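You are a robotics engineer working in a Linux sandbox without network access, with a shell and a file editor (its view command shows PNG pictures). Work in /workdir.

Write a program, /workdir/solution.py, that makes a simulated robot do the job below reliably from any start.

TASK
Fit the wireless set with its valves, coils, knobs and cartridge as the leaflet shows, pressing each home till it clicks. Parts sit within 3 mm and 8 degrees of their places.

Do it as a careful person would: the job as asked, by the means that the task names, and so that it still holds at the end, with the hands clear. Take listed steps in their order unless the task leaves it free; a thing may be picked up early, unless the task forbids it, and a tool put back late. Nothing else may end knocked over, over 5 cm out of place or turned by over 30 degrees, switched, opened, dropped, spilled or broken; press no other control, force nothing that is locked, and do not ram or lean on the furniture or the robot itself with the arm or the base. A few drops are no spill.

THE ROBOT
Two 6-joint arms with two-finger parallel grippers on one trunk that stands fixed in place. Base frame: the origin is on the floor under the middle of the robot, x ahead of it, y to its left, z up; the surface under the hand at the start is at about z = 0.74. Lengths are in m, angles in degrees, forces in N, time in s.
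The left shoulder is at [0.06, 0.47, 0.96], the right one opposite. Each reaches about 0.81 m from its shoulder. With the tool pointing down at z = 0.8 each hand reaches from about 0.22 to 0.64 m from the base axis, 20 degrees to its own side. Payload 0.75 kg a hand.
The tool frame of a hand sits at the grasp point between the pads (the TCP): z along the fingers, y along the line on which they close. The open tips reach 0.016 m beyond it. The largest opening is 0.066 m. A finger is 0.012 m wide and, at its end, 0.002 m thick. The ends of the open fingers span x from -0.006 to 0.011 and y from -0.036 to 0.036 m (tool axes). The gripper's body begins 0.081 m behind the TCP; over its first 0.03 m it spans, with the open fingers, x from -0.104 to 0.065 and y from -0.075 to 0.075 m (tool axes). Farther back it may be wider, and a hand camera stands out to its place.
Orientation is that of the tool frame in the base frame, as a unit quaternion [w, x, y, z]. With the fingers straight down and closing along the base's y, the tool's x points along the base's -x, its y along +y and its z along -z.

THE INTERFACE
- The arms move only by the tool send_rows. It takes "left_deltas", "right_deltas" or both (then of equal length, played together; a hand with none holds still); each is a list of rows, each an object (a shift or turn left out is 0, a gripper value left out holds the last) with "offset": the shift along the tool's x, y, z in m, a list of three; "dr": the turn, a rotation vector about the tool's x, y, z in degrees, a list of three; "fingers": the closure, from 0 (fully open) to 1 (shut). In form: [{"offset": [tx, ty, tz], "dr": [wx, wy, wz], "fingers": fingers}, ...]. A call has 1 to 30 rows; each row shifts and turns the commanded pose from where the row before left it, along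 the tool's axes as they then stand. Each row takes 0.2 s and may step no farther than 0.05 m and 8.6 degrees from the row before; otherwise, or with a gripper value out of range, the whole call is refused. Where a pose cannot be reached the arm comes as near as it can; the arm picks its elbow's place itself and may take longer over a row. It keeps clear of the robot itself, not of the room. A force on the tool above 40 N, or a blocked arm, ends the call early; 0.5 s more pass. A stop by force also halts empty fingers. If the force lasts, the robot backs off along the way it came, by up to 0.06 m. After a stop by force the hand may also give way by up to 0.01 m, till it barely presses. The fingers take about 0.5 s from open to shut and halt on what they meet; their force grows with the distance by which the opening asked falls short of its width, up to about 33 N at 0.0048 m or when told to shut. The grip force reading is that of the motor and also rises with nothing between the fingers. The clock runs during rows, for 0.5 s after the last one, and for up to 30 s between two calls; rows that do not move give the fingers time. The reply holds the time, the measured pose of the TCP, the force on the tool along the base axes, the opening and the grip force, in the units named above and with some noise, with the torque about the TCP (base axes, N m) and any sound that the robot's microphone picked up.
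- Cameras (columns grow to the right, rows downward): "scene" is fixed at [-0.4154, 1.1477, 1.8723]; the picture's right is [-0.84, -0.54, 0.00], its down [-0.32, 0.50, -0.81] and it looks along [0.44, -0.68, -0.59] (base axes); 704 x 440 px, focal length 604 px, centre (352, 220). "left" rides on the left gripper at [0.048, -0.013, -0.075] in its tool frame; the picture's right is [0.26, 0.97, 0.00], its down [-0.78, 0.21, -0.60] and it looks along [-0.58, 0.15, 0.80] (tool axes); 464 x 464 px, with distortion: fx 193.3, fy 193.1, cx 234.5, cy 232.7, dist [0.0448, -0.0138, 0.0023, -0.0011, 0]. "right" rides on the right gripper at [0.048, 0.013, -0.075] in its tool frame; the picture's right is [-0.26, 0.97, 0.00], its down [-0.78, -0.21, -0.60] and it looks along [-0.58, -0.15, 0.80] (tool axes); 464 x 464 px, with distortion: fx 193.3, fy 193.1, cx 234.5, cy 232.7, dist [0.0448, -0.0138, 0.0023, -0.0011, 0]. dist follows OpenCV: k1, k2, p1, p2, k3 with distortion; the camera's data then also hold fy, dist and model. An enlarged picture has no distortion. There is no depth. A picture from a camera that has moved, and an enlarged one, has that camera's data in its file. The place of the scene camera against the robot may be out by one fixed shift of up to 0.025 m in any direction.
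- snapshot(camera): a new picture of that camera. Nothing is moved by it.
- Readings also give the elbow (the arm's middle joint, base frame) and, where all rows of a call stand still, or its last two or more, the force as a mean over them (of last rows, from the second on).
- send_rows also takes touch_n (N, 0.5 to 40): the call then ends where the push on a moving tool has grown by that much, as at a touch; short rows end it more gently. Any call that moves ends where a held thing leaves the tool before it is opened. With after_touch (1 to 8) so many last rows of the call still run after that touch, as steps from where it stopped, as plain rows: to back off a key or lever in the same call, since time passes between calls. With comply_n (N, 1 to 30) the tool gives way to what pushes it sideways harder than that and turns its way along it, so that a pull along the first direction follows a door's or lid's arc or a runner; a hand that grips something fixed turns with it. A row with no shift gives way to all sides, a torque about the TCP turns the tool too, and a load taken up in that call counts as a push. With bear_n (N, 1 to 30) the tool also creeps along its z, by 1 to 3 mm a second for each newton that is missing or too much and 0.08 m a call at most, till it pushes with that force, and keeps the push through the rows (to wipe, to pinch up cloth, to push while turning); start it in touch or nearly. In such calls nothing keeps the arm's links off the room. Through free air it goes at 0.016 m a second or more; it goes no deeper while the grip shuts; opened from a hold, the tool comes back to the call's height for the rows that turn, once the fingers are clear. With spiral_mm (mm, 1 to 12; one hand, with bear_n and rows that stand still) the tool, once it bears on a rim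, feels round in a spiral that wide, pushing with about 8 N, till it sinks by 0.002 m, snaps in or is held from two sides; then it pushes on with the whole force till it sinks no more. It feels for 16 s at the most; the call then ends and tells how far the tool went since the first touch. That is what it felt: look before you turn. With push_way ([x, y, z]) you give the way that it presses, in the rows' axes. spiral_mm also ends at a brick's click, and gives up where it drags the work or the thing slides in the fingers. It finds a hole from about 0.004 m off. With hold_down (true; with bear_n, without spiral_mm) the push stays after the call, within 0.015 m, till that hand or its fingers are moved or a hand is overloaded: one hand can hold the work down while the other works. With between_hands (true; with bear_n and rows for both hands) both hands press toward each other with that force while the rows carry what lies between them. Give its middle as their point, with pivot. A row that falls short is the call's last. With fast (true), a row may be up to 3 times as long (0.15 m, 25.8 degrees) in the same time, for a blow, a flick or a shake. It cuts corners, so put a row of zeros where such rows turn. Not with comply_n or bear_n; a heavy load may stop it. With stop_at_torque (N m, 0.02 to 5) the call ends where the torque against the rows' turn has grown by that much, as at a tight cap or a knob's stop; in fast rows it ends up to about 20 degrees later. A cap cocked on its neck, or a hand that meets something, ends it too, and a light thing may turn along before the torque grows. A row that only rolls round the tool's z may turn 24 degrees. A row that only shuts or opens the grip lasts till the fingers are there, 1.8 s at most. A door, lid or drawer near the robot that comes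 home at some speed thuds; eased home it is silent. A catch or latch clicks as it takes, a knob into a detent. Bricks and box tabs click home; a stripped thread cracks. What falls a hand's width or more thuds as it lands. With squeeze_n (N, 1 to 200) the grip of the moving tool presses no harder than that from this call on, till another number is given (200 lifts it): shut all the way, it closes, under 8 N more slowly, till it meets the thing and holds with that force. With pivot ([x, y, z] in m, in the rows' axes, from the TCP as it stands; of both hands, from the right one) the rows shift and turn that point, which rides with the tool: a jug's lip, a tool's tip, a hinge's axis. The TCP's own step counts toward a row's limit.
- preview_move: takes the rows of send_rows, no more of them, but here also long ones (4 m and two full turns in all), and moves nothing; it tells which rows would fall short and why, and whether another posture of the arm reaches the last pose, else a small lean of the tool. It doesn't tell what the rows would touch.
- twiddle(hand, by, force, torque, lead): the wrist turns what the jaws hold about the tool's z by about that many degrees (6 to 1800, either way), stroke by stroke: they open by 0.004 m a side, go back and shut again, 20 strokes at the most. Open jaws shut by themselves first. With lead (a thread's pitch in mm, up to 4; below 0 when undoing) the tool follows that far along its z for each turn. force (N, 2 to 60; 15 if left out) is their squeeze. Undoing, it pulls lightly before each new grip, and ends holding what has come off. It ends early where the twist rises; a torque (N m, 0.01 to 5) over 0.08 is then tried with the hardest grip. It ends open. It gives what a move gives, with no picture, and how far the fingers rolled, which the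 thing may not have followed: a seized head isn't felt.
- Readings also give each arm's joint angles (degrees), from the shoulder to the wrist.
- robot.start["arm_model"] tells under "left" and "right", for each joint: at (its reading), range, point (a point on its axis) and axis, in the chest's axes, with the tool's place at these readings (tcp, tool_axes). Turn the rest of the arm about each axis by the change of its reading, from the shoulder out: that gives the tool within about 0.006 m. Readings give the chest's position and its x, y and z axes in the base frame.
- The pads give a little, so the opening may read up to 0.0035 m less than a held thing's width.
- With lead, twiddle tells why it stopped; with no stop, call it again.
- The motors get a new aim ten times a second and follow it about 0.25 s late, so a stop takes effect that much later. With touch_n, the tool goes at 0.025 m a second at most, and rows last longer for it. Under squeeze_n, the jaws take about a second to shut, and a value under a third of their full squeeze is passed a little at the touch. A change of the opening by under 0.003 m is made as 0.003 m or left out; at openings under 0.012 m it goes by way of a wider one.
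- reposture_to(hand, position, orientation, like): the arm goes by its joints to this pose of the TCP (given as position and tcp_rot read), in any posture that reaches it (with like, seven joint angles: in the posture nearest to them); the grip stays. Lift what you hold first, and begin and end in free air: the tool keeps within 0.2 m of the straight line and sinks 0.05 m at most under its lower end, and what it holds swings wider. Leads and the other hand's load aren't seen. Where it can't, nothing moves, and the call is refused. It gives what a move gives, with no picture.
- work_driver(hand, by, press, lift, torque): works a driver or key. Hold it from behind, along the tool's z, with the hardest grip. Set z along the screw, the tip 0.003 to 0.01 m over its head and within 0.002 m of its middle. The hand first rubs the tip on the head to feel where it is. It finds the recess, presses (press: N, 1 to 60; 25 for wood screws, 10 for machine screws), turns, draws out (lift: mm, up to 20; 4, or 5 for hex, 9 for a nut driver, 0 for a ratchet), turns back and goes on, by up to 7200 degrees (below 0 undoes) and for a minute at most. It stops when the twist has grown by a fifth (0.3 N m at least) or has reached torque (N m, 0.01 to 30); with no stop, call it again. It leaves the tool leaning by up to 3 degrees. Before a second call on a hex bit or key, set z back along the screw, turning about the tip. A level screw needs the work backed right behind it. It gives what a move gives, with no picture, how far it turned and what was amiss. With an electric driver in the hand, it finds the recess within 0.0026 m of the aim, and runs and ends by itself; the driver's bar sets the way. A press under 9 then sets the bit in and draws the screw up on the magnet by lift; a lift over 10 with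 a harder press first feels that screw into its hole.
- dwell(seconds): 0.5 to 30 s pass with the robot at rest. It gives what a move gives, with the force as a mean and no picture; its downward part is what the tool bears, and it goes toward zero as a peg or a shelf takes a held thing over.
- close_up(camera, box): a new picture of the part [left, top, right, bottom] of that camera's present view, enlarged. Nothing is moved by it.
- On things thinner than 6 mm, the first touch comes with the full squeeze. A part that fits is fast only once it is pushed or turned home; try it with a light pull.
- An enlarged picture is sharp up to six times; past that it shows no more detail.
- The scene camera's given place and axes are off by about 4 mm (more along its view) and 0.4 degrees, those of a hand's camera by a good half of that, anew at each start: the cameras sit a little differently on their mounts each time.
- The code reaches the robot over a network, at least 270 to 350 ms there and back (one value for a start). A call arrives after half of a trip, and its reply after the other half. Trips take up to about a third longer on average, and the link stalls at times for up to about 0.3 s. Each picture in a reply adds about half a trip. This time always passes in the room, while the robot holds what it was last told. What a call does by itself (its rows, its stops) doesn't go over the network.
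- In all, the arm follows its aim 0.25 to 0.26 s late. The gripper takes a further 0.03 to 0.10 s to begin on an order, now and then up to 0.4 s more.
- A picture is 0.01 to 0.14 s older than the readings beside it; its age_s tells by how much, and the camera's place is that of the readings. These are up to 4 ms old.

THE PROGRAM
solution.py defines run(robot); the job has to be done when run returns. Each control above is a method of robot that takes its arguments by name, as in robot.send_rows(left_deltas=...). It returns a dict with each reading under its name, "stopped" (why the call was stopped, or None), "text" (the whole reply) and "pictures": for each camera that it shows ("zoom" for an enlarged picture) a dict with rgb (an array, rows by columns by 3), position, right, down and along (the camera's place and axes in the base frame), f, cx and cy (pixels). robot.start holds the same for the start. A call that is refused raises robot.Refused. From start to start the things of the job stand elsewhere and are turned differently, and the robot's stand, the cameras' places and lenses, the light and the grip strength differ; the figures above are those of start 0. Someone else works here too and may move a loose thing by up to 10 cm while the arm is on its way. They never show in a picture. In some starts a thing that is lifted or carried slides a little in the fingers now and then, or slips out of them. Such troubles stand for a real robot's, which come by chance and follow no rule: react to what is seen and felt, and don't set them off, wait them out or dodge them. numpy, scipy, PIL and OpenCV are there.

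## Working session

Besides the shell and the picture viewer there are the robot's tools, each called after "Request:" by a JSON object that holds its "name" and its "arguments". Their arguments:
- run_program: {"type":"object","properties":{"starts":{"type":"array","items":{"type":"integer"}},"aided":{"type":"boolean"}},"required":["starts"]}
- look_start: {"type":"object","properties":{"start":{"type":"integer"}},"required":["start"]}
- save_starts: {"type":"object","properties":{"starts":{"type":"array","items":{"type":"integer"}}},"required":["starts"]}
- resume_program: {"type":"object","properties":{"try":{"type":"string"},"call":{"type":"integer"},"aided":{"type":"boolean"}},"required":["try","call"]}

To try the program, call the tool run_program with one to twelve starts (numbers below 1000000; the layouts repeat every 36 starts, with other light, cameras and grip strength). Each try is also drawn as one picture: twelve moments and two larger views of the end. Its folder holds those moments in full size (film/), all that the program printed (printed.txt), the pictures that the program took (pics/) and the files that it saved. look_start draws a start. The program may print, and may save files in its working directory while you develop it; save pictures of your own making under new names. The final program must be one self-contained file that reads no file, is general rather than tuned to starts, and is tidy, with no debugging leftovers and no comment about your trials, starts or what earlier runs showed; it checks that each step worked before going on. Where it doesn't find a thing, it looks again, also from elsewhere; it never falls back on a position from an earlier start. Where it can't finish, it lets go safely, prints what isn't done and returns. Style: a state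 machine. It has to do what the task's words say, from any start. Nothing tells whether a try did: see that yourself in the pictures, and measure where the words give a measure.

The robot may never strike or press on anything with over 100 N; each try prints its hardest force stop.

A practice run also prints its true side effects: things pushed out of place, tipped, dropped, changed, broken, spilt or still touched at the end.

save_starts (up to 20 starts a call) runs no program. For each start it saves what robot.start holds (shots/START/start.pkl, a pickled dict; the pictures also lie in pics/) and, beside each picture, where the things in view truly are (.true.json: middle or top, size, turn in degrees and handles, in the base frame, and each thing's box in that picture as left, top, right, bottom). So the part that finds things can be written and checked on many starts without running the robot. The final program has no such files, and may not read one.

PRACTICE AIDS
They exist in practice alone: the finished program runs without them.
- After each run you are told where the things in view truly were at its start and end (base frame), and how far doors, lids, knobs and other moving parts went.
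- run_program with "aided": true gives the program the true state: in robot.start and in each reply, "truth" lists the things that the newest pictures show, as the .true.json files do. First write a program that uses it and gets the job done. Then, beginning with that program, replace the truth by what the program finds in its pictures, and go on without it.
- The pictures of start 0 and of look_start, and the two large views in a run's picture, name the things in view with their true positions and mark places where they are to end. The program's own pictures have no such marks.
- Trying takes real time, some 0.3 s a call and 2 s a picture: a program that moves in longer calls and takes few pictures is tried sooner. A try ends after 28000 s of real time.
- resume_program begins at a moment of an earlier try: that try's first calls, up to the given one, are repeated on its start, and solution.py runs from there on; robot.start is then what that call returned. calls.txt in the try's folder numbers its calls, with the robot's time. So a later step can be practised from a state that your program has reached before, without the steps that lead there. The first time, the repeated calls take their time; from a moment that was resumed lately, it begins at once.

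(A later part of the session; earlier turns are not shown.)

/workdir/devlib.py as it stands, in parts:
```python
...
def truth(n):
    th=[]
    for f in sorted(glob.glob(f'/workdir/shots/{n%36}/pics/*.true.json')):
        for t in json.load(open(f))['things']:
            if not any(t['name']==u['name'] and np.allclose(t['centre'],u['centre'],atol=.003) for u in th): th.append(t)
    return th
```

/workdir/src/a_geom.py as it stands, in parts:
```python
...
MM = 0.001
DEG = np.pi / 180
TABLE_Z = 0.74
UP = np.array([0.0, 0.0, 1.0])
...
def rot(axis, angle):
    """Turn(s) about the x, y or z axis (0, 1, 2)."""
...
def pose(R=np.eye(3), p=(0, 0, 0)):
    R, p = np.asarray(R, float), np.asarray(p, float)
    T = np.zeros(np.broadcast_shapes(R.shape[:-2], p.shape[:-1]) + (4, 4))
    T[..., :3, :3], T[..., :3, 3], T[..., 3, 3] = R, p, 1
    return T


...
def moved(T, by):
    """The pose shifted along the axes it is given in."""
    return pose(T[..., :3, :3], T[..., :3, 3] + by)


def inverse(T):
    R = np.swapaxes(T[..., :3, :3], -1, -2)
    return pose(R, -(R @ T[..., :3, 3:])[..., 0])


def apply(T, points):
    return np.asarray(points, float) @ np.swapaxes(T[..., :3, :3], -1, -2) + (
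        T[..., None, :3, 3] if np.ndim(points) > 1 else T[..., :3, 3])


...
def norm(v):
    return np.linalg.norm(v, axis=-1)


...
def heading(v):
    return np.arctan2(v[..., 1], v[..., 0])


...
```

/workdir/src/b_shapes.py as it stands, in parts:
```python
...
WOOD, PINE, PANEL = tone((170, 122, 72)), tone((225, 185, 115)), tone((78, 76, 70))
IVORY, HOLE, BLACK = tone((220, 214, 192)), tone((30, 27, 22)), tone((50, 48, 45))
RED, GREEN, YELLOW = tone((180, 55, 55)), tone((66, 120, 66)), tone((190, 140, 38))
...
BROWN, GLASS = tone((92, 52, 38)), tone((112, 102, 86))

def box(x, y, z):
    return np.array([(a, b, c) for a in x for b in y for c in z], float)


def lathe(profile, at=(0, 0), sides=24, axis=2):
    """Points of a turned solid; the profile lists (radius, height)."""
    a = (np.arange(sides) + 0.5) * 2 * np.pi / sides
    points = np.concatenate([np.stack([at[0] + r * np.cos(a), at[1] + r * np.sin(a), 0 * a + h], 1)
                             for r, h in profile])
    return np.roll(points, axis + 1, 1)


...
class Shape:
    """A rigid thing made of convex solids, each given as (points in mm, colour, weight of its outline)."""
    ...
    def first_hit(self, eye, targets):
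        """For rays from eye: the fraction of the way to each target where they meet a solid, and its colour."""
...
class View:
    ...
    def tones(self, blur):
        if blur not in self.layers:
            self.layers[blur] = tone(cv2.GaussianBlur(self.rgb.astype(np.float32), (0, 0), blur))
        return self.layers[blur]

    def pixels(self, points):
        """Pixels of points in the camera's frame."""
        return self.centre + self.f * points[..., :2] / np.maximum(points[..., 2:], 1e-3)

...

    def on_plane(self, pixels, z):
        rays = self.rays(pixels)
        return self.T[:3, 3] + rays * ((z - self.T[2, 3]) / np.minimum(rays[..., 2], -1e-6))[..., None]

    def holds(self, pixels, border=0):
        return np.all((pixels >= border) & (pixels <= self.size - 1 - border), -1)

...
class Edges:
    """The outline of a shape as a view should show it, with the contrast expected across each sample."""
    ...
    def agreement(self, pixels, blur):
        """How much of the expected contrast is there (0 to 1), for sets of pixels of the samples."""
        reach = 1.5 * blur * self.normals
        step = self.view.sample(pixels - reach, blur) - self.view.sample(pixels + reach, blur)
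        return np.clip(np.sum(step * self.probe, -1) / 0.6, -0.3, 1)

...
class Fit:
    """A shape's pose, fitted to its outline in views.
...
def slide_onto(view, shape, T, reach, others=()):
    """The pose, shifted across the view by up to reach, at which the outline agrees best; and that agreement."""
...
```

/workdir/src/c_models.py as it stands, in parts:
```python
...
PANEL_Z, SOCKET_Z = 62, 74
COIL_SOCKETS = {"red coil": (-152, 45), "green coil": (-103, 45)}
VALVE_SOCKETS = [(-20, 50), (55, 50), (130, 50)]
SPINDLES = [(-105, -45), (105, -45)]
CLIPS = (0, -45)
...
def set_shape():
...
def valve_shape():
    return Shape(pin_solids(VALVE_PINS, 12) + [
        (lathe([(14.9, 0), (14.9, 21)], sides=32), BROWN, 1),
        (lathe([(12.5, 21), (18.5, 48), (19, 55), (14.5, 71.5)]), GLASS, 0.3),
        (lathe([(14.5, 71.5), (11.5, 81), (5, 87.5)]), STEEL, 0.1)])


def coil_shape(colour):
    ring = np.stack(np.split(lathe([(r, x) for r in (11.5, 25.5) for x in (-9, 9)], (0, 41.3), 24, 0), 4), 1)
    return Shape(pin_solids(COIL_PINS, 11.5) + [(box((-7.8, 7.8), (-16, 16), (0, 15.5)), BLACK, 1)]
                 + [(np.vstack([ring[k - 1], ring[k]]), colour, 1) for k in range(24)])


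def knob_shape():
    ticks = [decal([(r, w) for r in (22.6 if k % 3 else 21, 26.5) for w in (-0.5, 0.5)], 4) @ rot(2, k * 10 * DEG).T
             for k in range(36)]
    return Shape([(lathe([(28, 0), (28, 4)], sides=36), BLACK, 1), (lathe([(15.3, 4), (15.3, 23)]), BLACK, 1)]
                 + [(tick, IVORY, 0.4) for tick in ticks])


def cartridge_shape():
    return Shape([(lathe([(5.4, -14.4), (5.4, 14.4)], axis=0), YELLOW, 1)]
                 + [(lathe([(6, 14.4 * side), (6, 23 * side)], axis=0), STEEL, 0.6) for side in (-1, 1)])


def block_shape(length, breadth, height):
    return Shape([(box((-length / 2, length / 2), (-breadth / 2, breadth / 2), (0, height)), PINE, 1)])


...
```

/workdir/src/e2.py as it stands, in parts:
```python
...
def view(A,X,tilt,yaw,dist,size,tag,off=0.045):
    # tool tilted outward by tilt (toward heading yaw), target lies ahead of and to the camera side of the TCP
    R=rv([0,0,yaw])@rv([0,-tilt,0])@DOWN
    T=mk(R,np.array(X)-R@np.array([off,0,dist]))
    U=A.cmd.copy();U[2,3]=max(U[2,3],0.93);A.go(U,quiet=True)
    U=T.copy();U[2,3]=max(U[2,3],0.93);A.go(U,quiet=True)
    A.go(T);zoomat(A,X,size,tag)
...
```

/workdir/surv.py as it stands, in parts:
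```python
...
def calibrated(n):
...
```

View /workdir/v/m.png

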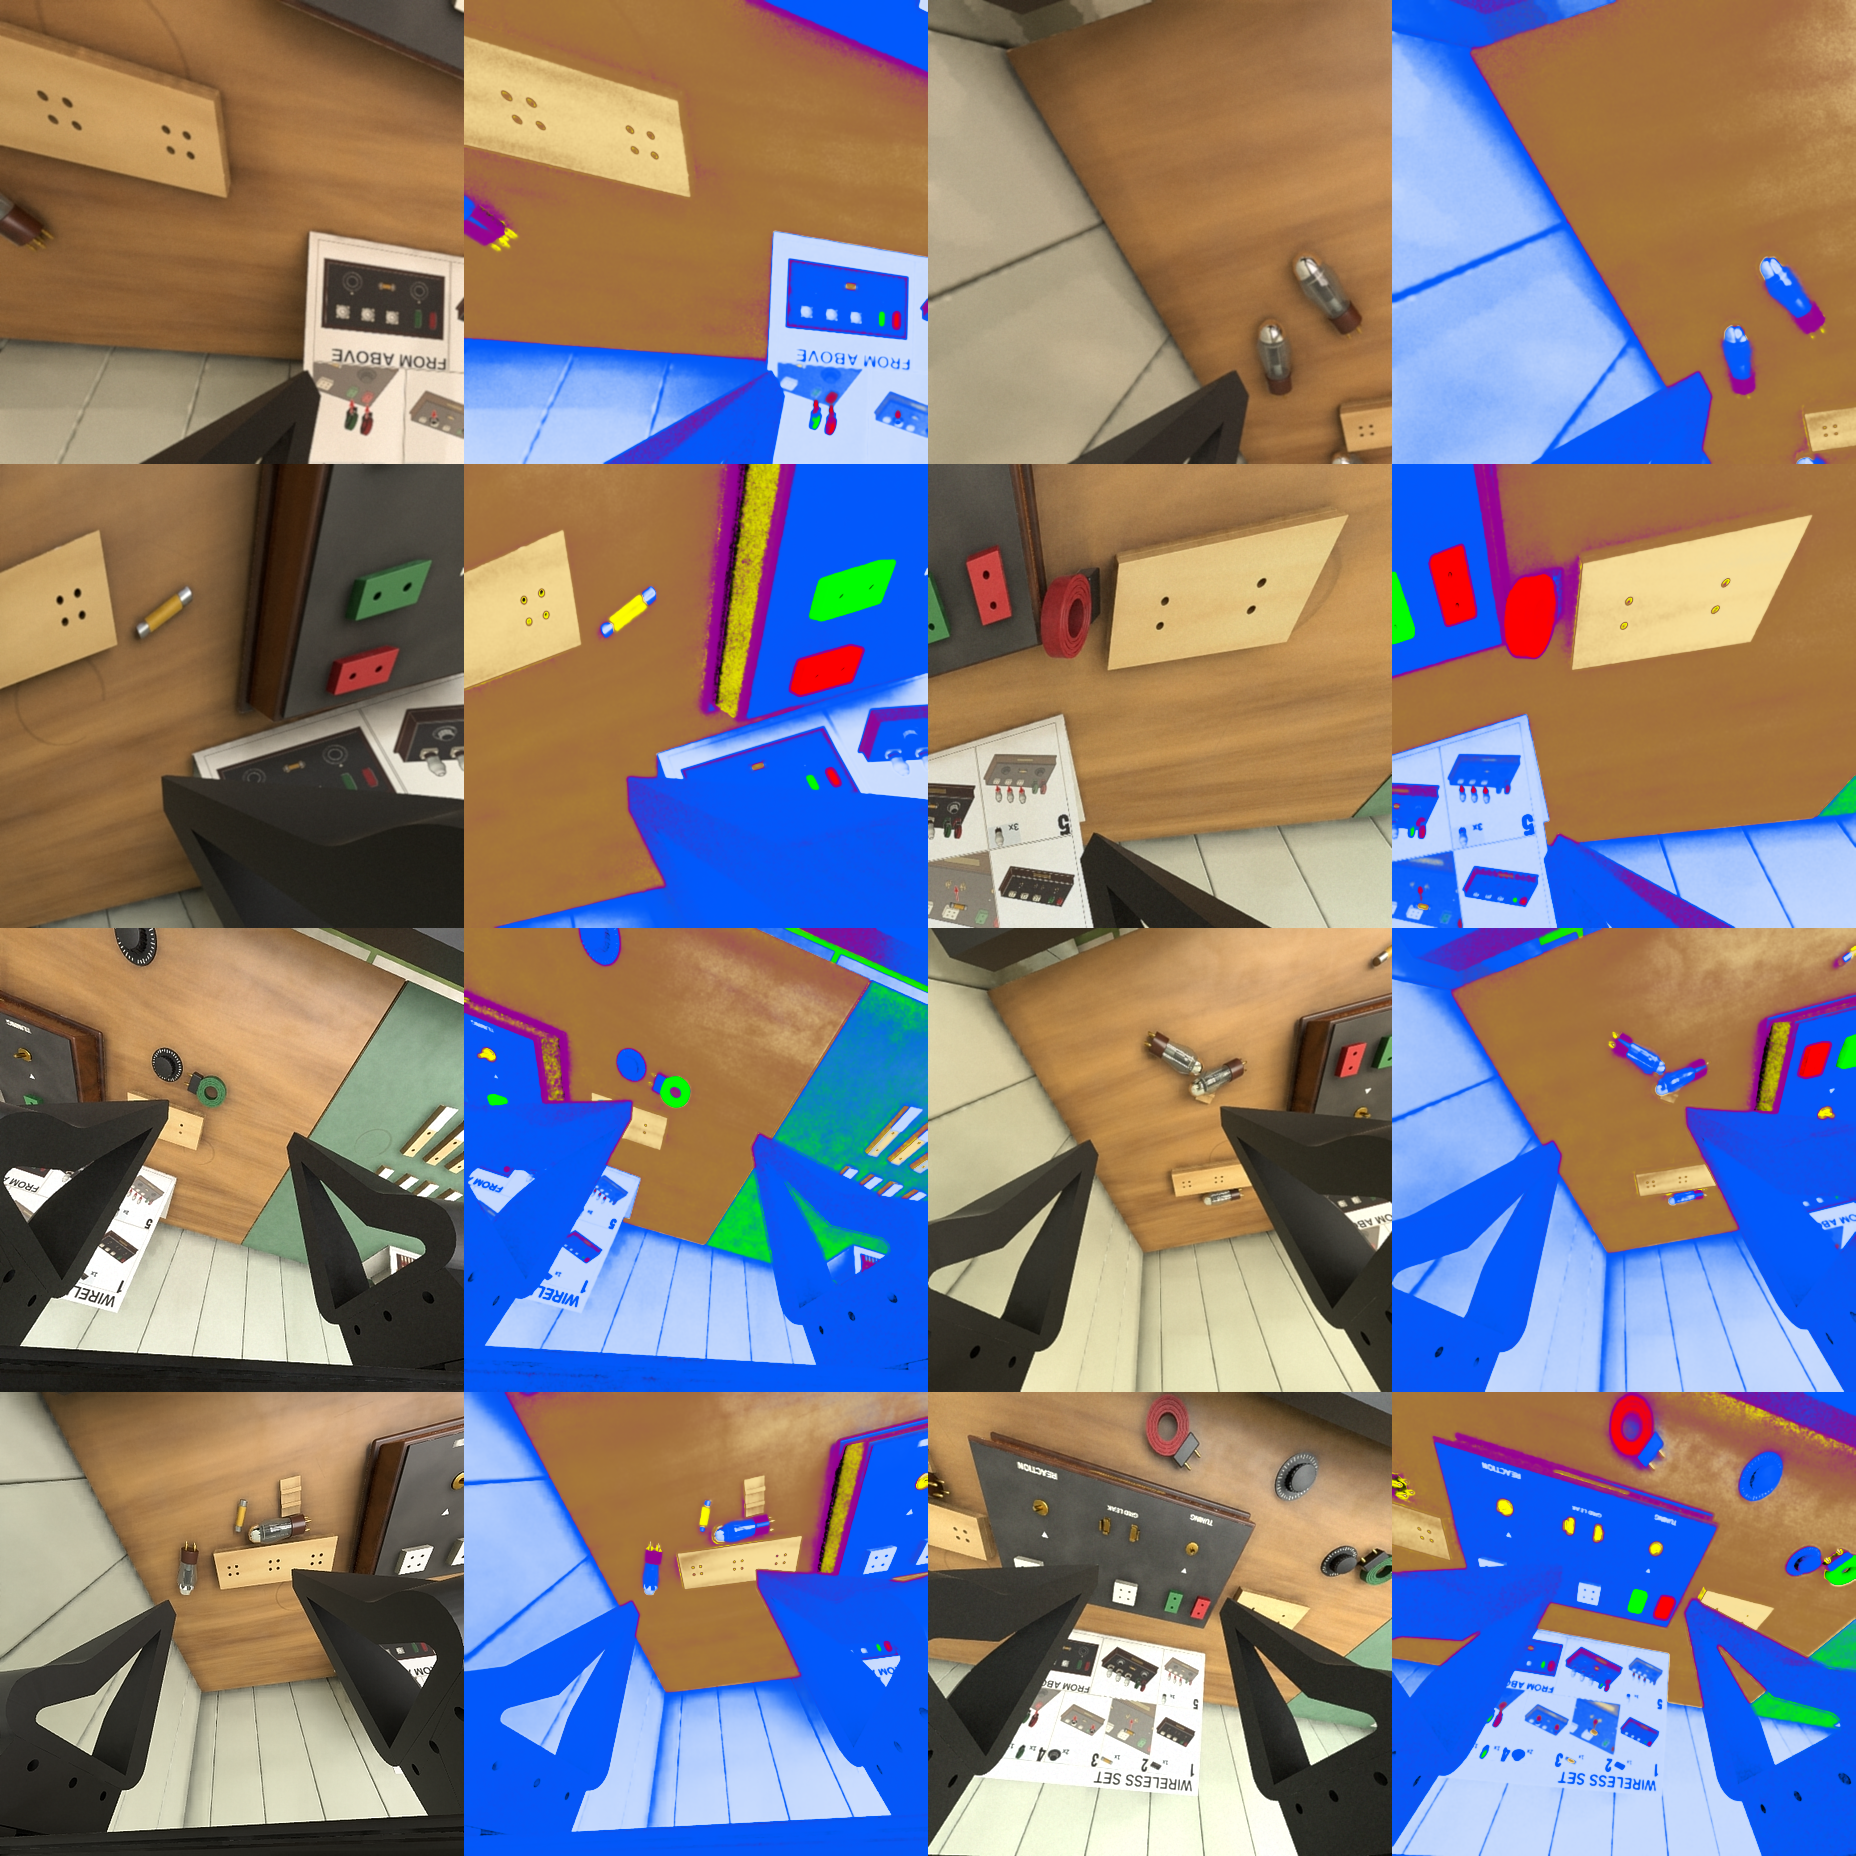

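```bash
cd /workdir && python - <<'E'
s=open('/workdir/src/b_shapes.py').read()
s=s.replace('''def box(x, y, z):''','''def hue(tones):
    """Red against green, green against blue, and brightness."""
    return tones @ np.array([[1, -1, 0], [0, 1, -1], [1 / 3] * 3], np.float32).T


CLASSES = {"wood": (WOOD, 0.07, 0.12, 0.3), "pine": (PINE, 0.05, 0.1, 0.2), "red": (RED, 0.25, 0.15, 0.5),
           "green": (GREEN, 0.2, 0.2, 0.5), "yellow": (YELLOW, 0.12, 0.25, 0.5), "brown": (BROWN, 0.15, 0.12, 0.35),
           "grey": (PANEL, 0.09, 0.12, 0.45), "white": (IVORY, 0.09, 0.12, 0.3)}


def box(x, y, z):''')
s=s.replace('''    def pixels(self, points):
        """Pixels of points in the camera's frame."""''','''    def likeness(self, names):
        """For each pixel, how surely it has one of these colours; the table top sets the white balance."""
        if "classes" not in self.layers:
            hues = hue(self.tones(0.7))
            cast = hues[::4, ::4].reshape(-1, 3) - hue(WOOD)
            wooden = np.all(np.abs(cast) < (0.15, 0.2, 0.6), 1)
            hues = hues - (np.median(cast[wooden], 0) if wooden.mean() > 0.05 else 0)
            odds = {name: np.exp(-0.5 * np.sum(((hues - hue(colour)) / np.float32(spread)) ** 2, -1))
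                    for name, (colour, *spread) in CLASSES.items()}
            total = sum(odds.values()) + 0.003
            self.layers["classes"] = {name: layer / total for name, layer in odds.items()}
        return sum(self.layers["classes"][name] for name in names.split())

    def covered(self, others):
        """The pixels that these shapes take up."""
        grid = np.stack(np.meshgrid(*(np.arange(1.5, n, 4) for n in self.size)), -1)
        far = self.T[:3, 3] + self.rays(grid.reshape(-1, 2))
        hit = np.zeros(len(far), bool)
        for shape, T in others:
            hit |= shape.first_hit(apply(inverse(T), self.T[:3, 3]), apply(inverse(T), far))[0] < np.inf
        return cv2.resize(hit.reshape(grid.shape[:2]).astype(np.uint8), tuple(self.size)) > 0

    def read_off(self, layer, points):
        """The layer's values where these points are seen; NaN outside the picture."""
        seen = apply(inverse(self.T), points.reshape(-1, 3))
        pixels = np.rint(self.pixels(seen))
        inside = self.holds(pixels) & (seen[:, 2] > 0.02)
        column, row = (pixels * inside[:, None]).astype(int).T
        return np.where(inside, layer[row, column], np.nan).reshape(points.shape[:-1])

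    def pixels(self, points):
        """Pixels of points in the camera's frame."""''')
s=s.replace('''    def on_plane(self, pixels, z):
        rays = self.rays(pixels)
        return self.T[:3, 3] + rays * ((z - self.T[2, 3]) / np.minimum(rays[..., 2], -1e-6))[..., None]

''','')
open('/workdir/src/b_shapes.py','w').write(s)
E
cat >> src/c_models.py <<'E'


# ---------------------------------------------------------------- kinds of things

DOWN = np.diag([-1.0, 1.0, -1.0])


def slab(x, y, z):
    """A box as an obstacle: its pose, half sizes and corner radius."""
    low, high = np.array([x, y, z], float).T * MM
    return pose(p=(low + high) / 2), (high - low) / 2, 0.0


def drum(radius, span, at=(0, 0), axis=2):
    """A cylinder as an obstacle."""
    T = pose(np.roll(np.eye(3), axis + 1, 0), np.roll([*at, np.mean(span)], axis + 1) * MM)
    return T, np.array([0, 0, np.ptp(span) / 2]) * MM, radius * MM


def turns(axis, degrees):
    return rot(axis, np.asarray(degrees, float) * DEG)


def combined(*factors):
    """All products of one turn from each factor."""
    product = np.eye(3)[None]
    for factor in factors:
        product = (product[:, None] @ np.reshape(factor, (1, -1, 3, 3))).reshape(-1, 3, 3)
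    return product


def rim(half_x, half_y, z):
    """Points along the sides of a rectangle."""
    t = np.linspace(-0.9, 0.9, 5)
    return np.vstack([box(t * half_x, (-half_y, half_y), (z,)), box((-half_x, half_x), t * half_y, (z,))])


class Kind:
    """What one kind of thing looks like and how much room it takes.

    probes are groups of points with the colours that they should show, the most telling group first;
    lying are the turns in which it usually lies, apart from its heading.
    """

    def __init__(self, name, shape, bulk, probes, headings, count=1, lying=np.eye(3), pitch=8 * MM):
        self.name, self.shape, self.bulk, self.count, self.pitch = name, shape, bulk, count, pitch
        self.probes = [(names, np.asarray(points, float) * MM) for names, points in probes]
        self.lying, self.headings = np.reshape(lying, (-1, 3, 3)), turns(2, headings)
        self.envelope = Shape([(shape.corners / MM, BLACK, 0)])
        self.middle = (shape.corners.min(0) + shape.corners.max(0)) / 2
        self.size = 2 * norm(shape.corners - self.middle).max()
        self.spins = np.eye(3)[None]

    def resting(self, R, floor=TABLE_Z):
        """Poses with these turns that touch the floor, with the middle over the origin."""
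        lowest = (self.shape.corners @ R[..., 2, :, None])[..., 0].min(-1)
        return pose(R, np.concatenate([-(R @ self.middle)[..., :2], (floor - lowest)[..., None]], -1))


class Part(Kind):
    """A kind that goes into the set.

    seats are its places (mm), entered straight down over the length travel; symmetry are the turns that leave it
    the same; spins are turns that only its small features tell apart; grips list (turn of the tool, held point,
    its depth along the fingers, the width there, cost); balls cover it while it is carried.
    """

    def __init__(self, *basics, seats, travel, symmetry, spins, odd, grips, balls, **options):
        super().__init__(*basics, pitch=4 * MM, **options)
        self.seats, self.travel = pose(p=np.array(seats) * MM), travel * MM
        self.symmetry, self.spins, self.odd, self.balls = pose(symmetry), spins, odd, np.array(balls, float) * MM
        R, point, depth, width, cost = (np.array(column, float) for column in zip(*grips))
        self.grips = self.symmetry[:, None] @ pose(R, (point - R[..., 2] * depth[:, None]) * MM)
        self.widths, self.costs = width * MM, cost


def leaning(lean, R=np.eye(3)):
    return R @ rot(1, -lean * DEG) @ DOWN


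def block_kind(name, length, breadth, height):
    x, y = length / 2, breadth / 2
    return Kind(name, block_shape(length, breadth, height), [slab((-x, x), (-y, y), (0, height))],
                [("pine", rim(x - 6, y - 6, height)), ("wood", rim(x + 12, y + 12, height / 2))], range(0, 180, 6),
                pitch=np.clip(breadth / 9, 4, 8) * MM)


def coil_kind(name, colour):
    return Part(name, coil_shape(colour), [drum(25.5, (-9, 9), (0, 41.3), 0), slab((-8, 8), (-16, 16), (-8, 16))],
                [(name.split()[0], lathe([(18.5, 0)], (0, 41.3), 12, 0)), ("grey", box((-3,), (-10, 0, 10), (4, 10))),
                 ("wood pine", lathe([(37, 0)], (0, 41.3), 10, 0)[:5])],
                range(0, 360, 12), lying=turns(1, 91), seats=[(*COIL_SOCKETS[name], SOCKET_Z)], travel=11.5,
                symmetry=turns(2, (0, 180)), spins=np.eye(3)[None],
                odd=combined(turns(1, (0, 25, 50, 70)), turns(0, range(-90, 91, 30))),
                grips=[(leaning(lean, turns(0, swing)), (-2, 0, 41.3), 10, 51, (abs(lean - 50) + abs(swing)) / 60)
                       for lean in (10, 25, 40, 50, 60, 70) for swing in (-30, -15, 0, 15, 30)],
                balls=[(0, y, z, 12) for y, z in ((-8, 0), (8, 0), (-14, 30), (14, 30), (-14, 52), (14, 52))])


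RADIO = Kind("set", set_shape(),
             [slab((-190, 190), (-105, 105), (0, 8)), slab((-184, 184), (-99, 99), (0, PANEL_Z)),
              slab((-163, -92), (26, 64), (0, SOCKET_Z))]
             + [slab((x - 18, x + 18), (y - 18, y + 18), (0, SOCKET_Z)) for x, y in VALVE_SOCKETS]
             + [drum(3, (0, 84), at) for at in SPINDLES] + [slab(x, (-55, -35), (0, 72)) for x in ((-26, -15), (15, 26))],
             [("red", box((-157, -147), (33, 45, 57), (SOCKET_Z,))), ("green", box((-108, -98), (33, 45, 57), (SOCKET_Z,))),
              ("white", box((-30, -10, 45, 65, 120, 140), (38, 62), (SOCKET_Z,))),
              ("grey", box((-160, -65, 17, 92, 163), (-70, 5, 80), (PANEL_Z,)))], range(0, 360, 3), pitch=6 * MM)

LEAFLET = Kind("leaflet", Shape([(box((0, 190), (-210, 210), (0,)).tolist() + [(141, -210, 265), (141, 210, 265)], IVORY, 1)]),
               [(pose(rot(1, 28 * DEG), np.array([141, 0, 95]) * MM), np.array([80, 212, 150]) * MM, 0.0)],
               [("white grey", box((8, 16), np.linspace(-195, 195, 9), (20,))),
                ("wood pine", box((-14,), np.linspace(-195, 195, 9), (0,))),
                ("wood pine", box((0, 15), (-228, 228), (0,)))], range(-18, 19, 2))

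BLOCKS = [block_kind("coil block", 150, 80, 25), block_kind("valve block", 210, 70, 25),
          block_kind("cartridge rest", 50, 30, 12)]

CARTRIDGE = Part("cartridge", cartridge_shape(), [drum(6, (-23, 23), axis=0)],
                 [("yellow", box((-10, -5, 0, 5, 10), (-1.5, 1.5), (0,))), ("grey white", box((-18, 18), (-1, 1), (1,))),
                  ("wood pine", box((-18, 0, 18), (-14, 14), (0,)))],
                 range(0, 180, 10), seats=[(*CLIPS, 71.6)], travel=7,
                 symmetry=combined(turns(2, (0, 180)), turns(0, range(0, 360, 15))), spins=np.eye(3)[None],
                 odd=turns(1, (-30, -15, 0, 15, 30, 90)),
                 grips=[(leaning(lean), (0, 0, 0), 12.5, 11, abs(lean) / 50) for lean in (-15, 0, 15, 25)],
                 balls=[(x, 0, 0, 6) for x in (-18, 0, 18)])

KNOB = Part("knob", knob_shape(), [drum(28, (0, 4)), drum(15.5, (0, 23))],
            [("grey white", np.vstack([lathe([(r, 4)], sides=r // 2) for r in (10, 20)])),
             ("wood pine", lathe([(37, 2)], sides=14))],
            [0], count=2, seats=[(*at, 65) for at in SPINDLES], travel=19,
            symmetry=turns(2, range(0, 360, 15)), spins=turns(2, range(-14, 15, 2)),
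            odd=turns(1, (0, 20, 40, 65, 90, 124, 180)),
            grips=[(leaning(lean), (0, 0, 14), 9, 30.5, abs(lean - 10) / 60) for lean in (-15, 0, 10, 20, 30, 40)],
            balls=[(*point[:2], 4, 7) for point in lathe([(22, 0)], sides=8)])

VALVE = Part("valve", valve_shape(), [drum(10, (-12, 0)), drum(15, (0, 84)), drum(19, (42, 64))],
             [("brown", box((0,), (-7, 0, 7), (5, 10, 16))), ("grey white", box((0,), (-6, 6), (32, 43, 54, 65, 76))),
              ("wood pine", box((8,), (-31, 31), (5, 30, 55, 80)))],
             range(0, 360, 10), count=3, lying=turns(1, (86, 75, 103)), seats=[(*at, SOCKET_Z) for at in VALVE_SOCKETS],
             travel=12, symmetry=turns(2, range(0, 360, 90)), spins=turns(2, range(-45, 45, 6)),
             odd=turns(1, (0, 30, 55, 86, 120)),
             grips=[(leaning(lean, turns(2, spin)), (0, 0, 53), 6, 38, abs(lean - 50) / 60)
                    for lean in (40, 50, 60, 70) for spin in range(0, 90, 10)],
             balls=[(0, 0, -3, 11), (0, 0, 12, 16), (0, 0, 50, 19), (0, 0, 73, 15)])

STEPS = [[CARTRIDGE], [KNOB], [coil_kind("red coil", RED), coil_kind("green coil", GREEN)], [VALVE]]
PARTS = [kind for step in STEPS for kind in step]
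E
cat > src/e_find.py <<'E'


# ---------------------------------------------------------------- finding things in pictures

def colour_score(view, kind, poses, hidden):
    """How well the kind's probes show their colours at these poses, and the share of them that is in sight."""
    score, sight = 1.0, 1.0
    for names, points in kind.probes:
        values = view.read_off(np.where(hidden, np.nan, view.likeness(names)), apply(poses, points))
        seen = np.isfinite(values).mean(-1)
        score = score * (np.nan_to_num(values).mean(-1) + 0.5 * (1 - seen))
        sight = np.minimum(sight, seen)
    return score ** (1 / len(kind.probes)), sight


def candidates(view, kind, hidden, area, odd=False, floor=TABLE_Z):
    """Poses within the area (x0, x1, y0, y1) at which the colours suggest a thing of this kind, best first."""
    names, points = kind.probes[0]
    rests = kind.resting(combined(turns(2, range(0, 360, 20)), kind.odd) if odd else kind.headings @ kind.lying[0], floor)
    keys = apply(rests, points.mean(0))
    grid = np.stack(np.meshgrid(np.arange(*area[:2], kind.pitch), np.arange(*area[2:], kind.pitch), [0]), -1)[:, :, 0]
    key_colour = np.nan_to_num(view.read_off(view.likeness(names) * ~hidden, grid + keys[:, 2].mean() * UP))
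    seeds = grid[ndimage.uniform_filter(key_colour, int(25 * MM / kind.pitch) | 1) > 0.18]
    seeds = seeds[::1 + len(seeds) * len(rests) // 150000]
    poses = moved(rests, seeds[:, None] - keys * (1, 1, 0)).reshape(-1, 4, 4)
    score, sight = colour_score(view, kind, poses, hidden)
    good = np.flatnonzero((score > (0.45 if odd else 0.6)) & (sight > 0.3))
    poses, found = poses[good[np.argsort(-score[good])]], []
    while len(poses) and len(found) <= kind.count:
        found.append(poses[0])
        poses = poses[norm(apply(poses, kind.middle) - apply(poses[0], kind.middle)) > 0.35 * kind.size]
    return found


def level_frame(kind, T):
    """Upright axes at the thing's middle, with x along its own z axis if that lies flat."""
    along = T[:3, 2] if abs(T[2, 2]) < 0.8 else T[:3, 0]
    return pose(rot(2, heading(along)), apply(T, kind.middle))


def merit(fit):
    return fit.support * min(fit.count / 60, 1)


def match(views, kind, guesses, spread, others, reach, frame=None, keep=3):
    """The best fit of a kind in the views, starting from guesses that may be off by reach."""
    slid = [(guess, *slide_onto(views[0], kind.shape, guess, reach, others)) for guess in guesses]
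    fits = []
    for guess, start, _ in sorted(slid, key=lambda entry: -entry[2])[:keep]:
        axes = level_frame(kind, guess) if frame is None else frame
        fit = Fit(views, kind.shape, guess, spread, others, 0.05 * kind.size, axes, start)
        if len(kind.spins) > 1:
            spins = pose(kind.spins)
            outlines = [Edges(views[0], kind.shape, fit.T @ spin, others) for spin in spins]
            spin = spins[np.argmax([np.sum(e.agreement(e.pixels(fit.T @ spin), 1.4) - 0.3) if len(e.points) > 3 else 0
                                    for e, spin in zip(outlines, spins)])]
            guess, fit.T = guess @ spin, fit.T @ spin
        fits.append(Fit(views, kind.shape, guess, spread, others, 0.025 * kind.size, axes, fit.T))
    return max(fits, key=merit)
E
cat > t.py <<'E'
from surv import *
NM={'valve':'radio valve','knob':'tuning knob','cartridge':'yellow cartridge','set':'wireless set'}
tm={}
for n in(0,2,12,17,24,27):
    arms,V,S=calibrated(n);TR=truth(n);leaf=None
    for kind in[RADIO,LEAFLET]+BLOCKS+PARTS:
        o=[]
        for k,vs in enumerate(V):
            t0=time.time();v=vs[0];O=[(G,v.T@inverse(v.arm.mount))]+([(RADIO.envelope,S)] if kind is not RADIO else [])+([(LEAFLET.envelope,leaf[1])] if leaf and kind is not LEAFLET else []);h=v.covered(O)
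            for T in candidates(v,kind,h,(.17,.8,-.74,.5))[:kind.count]:
                sc=colour_score(v,kind,T,h);c=apply(T,kind.middle)
                if kind is LEAFLET and(not leaf or sc[0]>leaf[0]):leaf=(sc[0],T)
                d=min([norm(c[:2]-t['centre'][:2]) for t in TR if t['name']==NM.get(kind.name,kind.name)]+[.999])
                o.append('%d:%.2f/%d'%(k,sc[0],d/MM)+(' %.3f,%.3f,%d'%(*T[:2,3],heading(T[:3,0])/DEG) if kind is LEAFLET else ''))
            tm[kind.name]=tm.get(kind.name,0)+(time.time()-t0)/48
        print('  ',kind.name,*o)
print(tm)
E
python t.py | cut -c1-200
```

```text
0 [0, 1, 3, 4, 5, 7] [-0.5 10.5] -0.4 [[1.3, 0.2, 0.0, -2.8, -2.0, -0.1, -0.2, -1.1, 0.1], [-0.6, 0.2, -0.3, 1.5, -1.9, -3.2, 0.0, 0.1, -0.1]]
   set 0:0.86/7 1:0.88/13 5:0.82/13
   leaflet 0:0.83/999 0.670,0.030,-8 1:0.96/999 0.670,0.004,0 2:0.81/999 0.670,0.012,0 3:0.65/999 0.358,0.199,-14 4:0.74/999 0.678,0.021,-6 5:0.96/999 0.670,-0.004,2 6:0.71/999 0.670,-0.053,4 7:0.63/9
   coil block 1:0.63/4 2:0.72/11 3:0.63/4 5:0.68/22 6:0.64/621
   valve block 2:0.63/999 3:0.62/999 5:0.63/999 6:0.72/999
   cartridge rest 1:0.73/242 2:0.72/683 3:0.67/579 4:0.69/247 5:0.72/252 6:0.75/243 7:0.75/8
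   cartridge 0:0.77/14 4:0.79/10 7:0.92/6
   knob 0:0.95/12 0:0.91/5 1:0.62/393 1:0.61/349 2:0.64/377 2:0.60/349 3:0.95/8 3:0.93/9 4:0.77/696 4:0.75/13 6:0.74/771 6:0.68/887 7:0.72/680 7:0.72/772
   red coil 0:0.95/11 3:0.96/11
   green coil 0:0.63/8 1:0.89/10 2:0.87/7 5:0.83/11
   valve 0:0.70/626 0:0.68/593 0:0.67/501 1:0.63/18 3:0.65/990 3:0.64/961 3:0.62/853 4:0.86/12 4:0.69/378 4:0.67/313 6:0.94/10 6:0.86/14 7:0.95/13 7:0.94/13 7:0.91/10
2 [0, 1, 4, 5, 6, 7] [2. 6.] -0.5 [[-0.2, 0.5, -0.1, -2.6, -2.0, 0.7, -0.2, 0.2, 0.7], [-0.6, -0.3, 1.9, 0.1, -1.0, 3.3, 0.6, -0.4, 0.2]]
   set 4:0.97/9 5:0.83/3
   leaflet 0:0.74/999 0.718,-0.102,10 1:0.76/999 0.702,-0.054,8 2:0.74/999 0.702,-0.044,0 4:0.70/999 0.726,-0.190,8 5:0.86/999 0.702,-0.133,6 6:0.71/999 0.694,-0.228,-2 7:0.64/999 0.423,-0.296,-18
   coil block 0:0.68/8 1:0.83/8 2:0.72/8 3:0.61/26 5:0.79/16 6:0.69/624 7:0.69/624
   valve block 0:0.65/999 1:0.67/999 2:0.61/999 5:0.70/999 6:0.80/999 7:0.71/999
   cartridge rest 0:0.74/562 1:0.75/556 2:0.69/660 3:0.71/662 5:0.75/131 6:0.76/123 7:0.74/110
   cartridge 1:0.64/4 4:0.61/10 5:0.96/8 6:0.93/8
   knob 0:0.95/0 0:0.93/8 1:0.70/271 1:0.66/315 2:0.68/267 3:0.96/5 3:0.81/4 4:0.79/12 4:0.71/560 5:0.75/13 5:0.70/474 6:0.69/467 6:0.60/446 7:0.75/552 7:0.71/500
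   red coil 0:0.91/5 3:0.94/5 4:0.92/9
   green coil 0:0.78/8 1:0.83/9 2:0.82/8 5:0.81/9
   valve 0:0.83/13 4:0.89/8 4:0.78/6 7:0.89/9 7:0.82/9 7:0.79/11
12 [0, 1, 4, 5, 6] [7. 4.] -0.9 [[-0.6, 0.6, 0.3, 1.0, -2.3, 3.4, -1.3, 0.2, 0.2], [-0.1, 0.2, 0.9, -2.4, -1.2, 1.2, -0.0, -0.4, 0.1]]
   set 0:0.80/5 1:0.93/7 5:0.91/14
   leaflet 0:0.77/999 0.678,-0.006,12 1:0.81/999 0.678,0.044,0 2:0.74/999 0.702,-0.094,12 3:0.62/999 0.430,0.178,8 4:0.80/999 0.718,-0.255,16 5:0.96/999 0.686,-0.118,8 6:0.75/999 0.694,-0.165,4 7:0.61
   coil block 1:0.80/15 2:0.80/10 3:0.69/5 5:0.74/15 6:0.67/640
   valve block 1:0.70/626 2:0.68/634 3:0.68/626 5:0.67/705 6:0.76/7
   cartridge rest 0:0.71/607 1:0.75/701 2:0.76/694 3:0.75/696 5:0.75/117 6:0.73/114 7:0.73/8
   cartridge 5:0.93/10 6:0.74/10 7:0.60/14
   knob 0:0.93/12 0:0.76/8 3:0.96/6 3:0.80/4 4:0.81/12 4:0.72/661 5:0.61/704 6:0.75/703 6:0.66/904 7:0.73/514 7:0.72/649
   red coil
   green coil 0:0.83/9 2:0.63/22 3:0.95/9
   valve 0:0.65/368 0:0.64/14 0:0.62/308 4:0.95/2 4:0.86/8 4:0.61/217 6:0.89/8 7:0.96/8 7:0.95/5 7:0.78/36
17 [4, 5, 6, 7] [-1.6  5.8] 0.7 [[0.0, 0.0, 0.0, 0.0, 0.0, 0.0, 0.0, 0.0, 0.0], [-0.0, 0.4, 0.1, 0.6, -1.9, 2.6, 0.9, -0.6, -0.2]]
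   set 1:0.73/34 5:0.90/9
   leaflet 0:0.79/111 0.718,0.086,-10 1:0.95/40 0.646,0.037,-6 2:0.77/226 0.638,0.230,-10 3:0.62/185 0.646,0.172,0 4:0.66/91 0.638,-0.118,8 5:0.96/5 0.638,-0.003,-4 6:0.69/98 0.630,-0.108,-2 7:0.65/37
   coil block 0:0.71/53 1:0.71/37 2:0.66/32 3:0.66/32 5:0.73/3 6:0.66/633 7:0.64/664
   valve block 0:0.65/736 1:0.65/749 2:0.65/686 5:0.69/709 6:0.66/8 7:0.68/1
   cartridge rest 0:0.72/594 1:0.76/721 2:0.75/707 3:0.76/689 4:0.74/677 5:0.70/695 6:0.73/118 7:0.79/6
   cartridge 1:0.69/64 4:0.74/5 5:0.96/5 6:0.91/5
   knob 0:0.95/35 0:0.87/43 1:0.72/314 1:0.66/374 2:0.74/281 2:0.68/406 3:0.94/37 3:0.81/51 4:0.90/10 4:0.83/13 5:0.62/401 6:0.80/803 6:0.67/792 7:0.82/801 7:0.75/414
   red coil 0:0.84/26 4:0.88/4 7:0.81/5
   green coil 3:0.96/35 4:0.68/4
   valve 0:0.71/306 0:0.70/676 0:0.68/373 1:0.68/432 1:0.63/400 3:0.66/805 3:0.65/715 4:0.95/9 4:0.71/200 4:0.68/167 6:0.88/9 6:0.76/12 6:0.70/36 7:0.87/12 7:0.74/259 7:0.68/275
24 [0, 1, 3, 4, 5, 7] [-5.5 -4.4] -1.2 [[-0.7, 0.4, -0.3, 0.4, -1.6, -3.1, -0.4, -1.1, 0.2], [-1.4, 0.2, 1.2, 1.5, -0.3, -0.2, 0.0, -0.8, -0.3]]
   set 0:0.91/4 4:0.88/4
   leaflet 0:0.80/999 0.646,-0.006,10 1:0.96/999 0.638,0.018,8 2:0.81/999 0.646,0.026,10 3:0.61/999 0.390,0.201,14 4:0.72/999 0.654,-0.163,-4 5:0.97/999 0.646,0.019,6 6:0.70/999 0.662,-0.143,16 7:0.64
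   coil block 1:0.67/640 3:0.79/5 5:0.64/632 6:0.67/640
   valve block 1:0.68/2 3:0.71/626 4:0.61/15 5:0.65/12 6:0.74/15 7:0.61/2
   cartridge rest 0:0.67/606 1:0.75/228 2:0.62/853 3:0.75/708 4:0.73/236 5:0.75/219 6:0.76/217 7:0.69/245
   cartridge 0:0.86/3 4:0.96/3
   knob 0:0.94/9 0:0.83/13 1:0.68/807 1:0.65/829 2:0.72/135 2:0.67/170 3:0.96/12 3:0.93/7 4:0.75/814 4:0.73/689 5:0.78/800 5:0.62/776 6:0.74/794 6:0.68/967 7:0.79/795 7:0.72/774
   red coil 0:0.92/8 3:0.92/10
   green coil 1:0.97/18 2:0.95/12 3:0.90/13 5:0.94/18
   valve 0:0.70/671 0:0.70/448 0:0.70/530 1:0.90/17 1:0.63/581 3:0.64/862 3:0.62/748 3:0.61/886 4:0.95/9 4:0.92/13 4:0.90/8 5:0.97/9 6:0.87/11 6:0.64/46 7:0.90/11 7:0.82/1 7:0.78/11
27 [0, 1, 3, 4, 5, 7] [-1.7  4.8] 0.4 [[0.0, 0.0, 0.9, 0.9, -2.6, 0.1, -1.0, -0.3, 0.3], [0.4, 0.4, -0.4, -0.3, -1.2, -3.0, 1.6, 0.3, -0.4]]
   set 0:0.86/7
   leaflet 0:0.81/15 0.598,-0.004,2 1:0.95/2 0.606,-0.021,4 2:0.77/20 0.614,0.004,2 3:0.80/499 0.782,0.452,2 4:0.74/20 0.590,-0.022,10 5:0.95/10 0.614,-0.004,0 6:0.69/66 0.622,-0.085,4 7:0.70/639 0.78
   coil block 0:0.66/4 3:0.81/5 4:0.61/612 7:0.64/620
   valve block 0:0.64/668 3:0.73/621 4:0.63/17 7:0.72/8
   cartridge rest 0:0.79/689 2:0.71/682 3:0.76/681 4:0.69/578 5:0.70/585 7:0.77/112
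   cartridge 4:0.83/6 7:0.93/6
   knob 0:0.91/1 0:0.88/4 1:0.79/576 1:0.67/564 2:0.60/401 3:0.95/4 3:0.72/9 4:0.77/573 4:0.77/783 5:0.77/571 5:0.64/564 6:0.72/553 6:0.66/873 7:0.75/763 7:0.74/580
   red coil 0:0.81/4 4:0.68/2
   green coil 0:0.90/3 3:0.97/4
   valve 0:0.69/653 0:0.63/556 0:0.61/633 1:0.84/13 1:0.62/67 3:0.73/654 3:0.63/699 4:0.96/10 4:0.94/9 4:0.93/13 5:0.91/12 5:0.69/70 6:0.95/14 6:0.76/70 7:0.95/9 7:0.91/12 7:0.63/227
{'set': 0.08579127490520476, 'leaflet': 0.05785787105560303, 'coil block': 0.04157846172650656, 'valve block': 0.044067313273747764, 'cartridge rest': 0.15289395550886786, 'cartridge': 0.0165984978278
```

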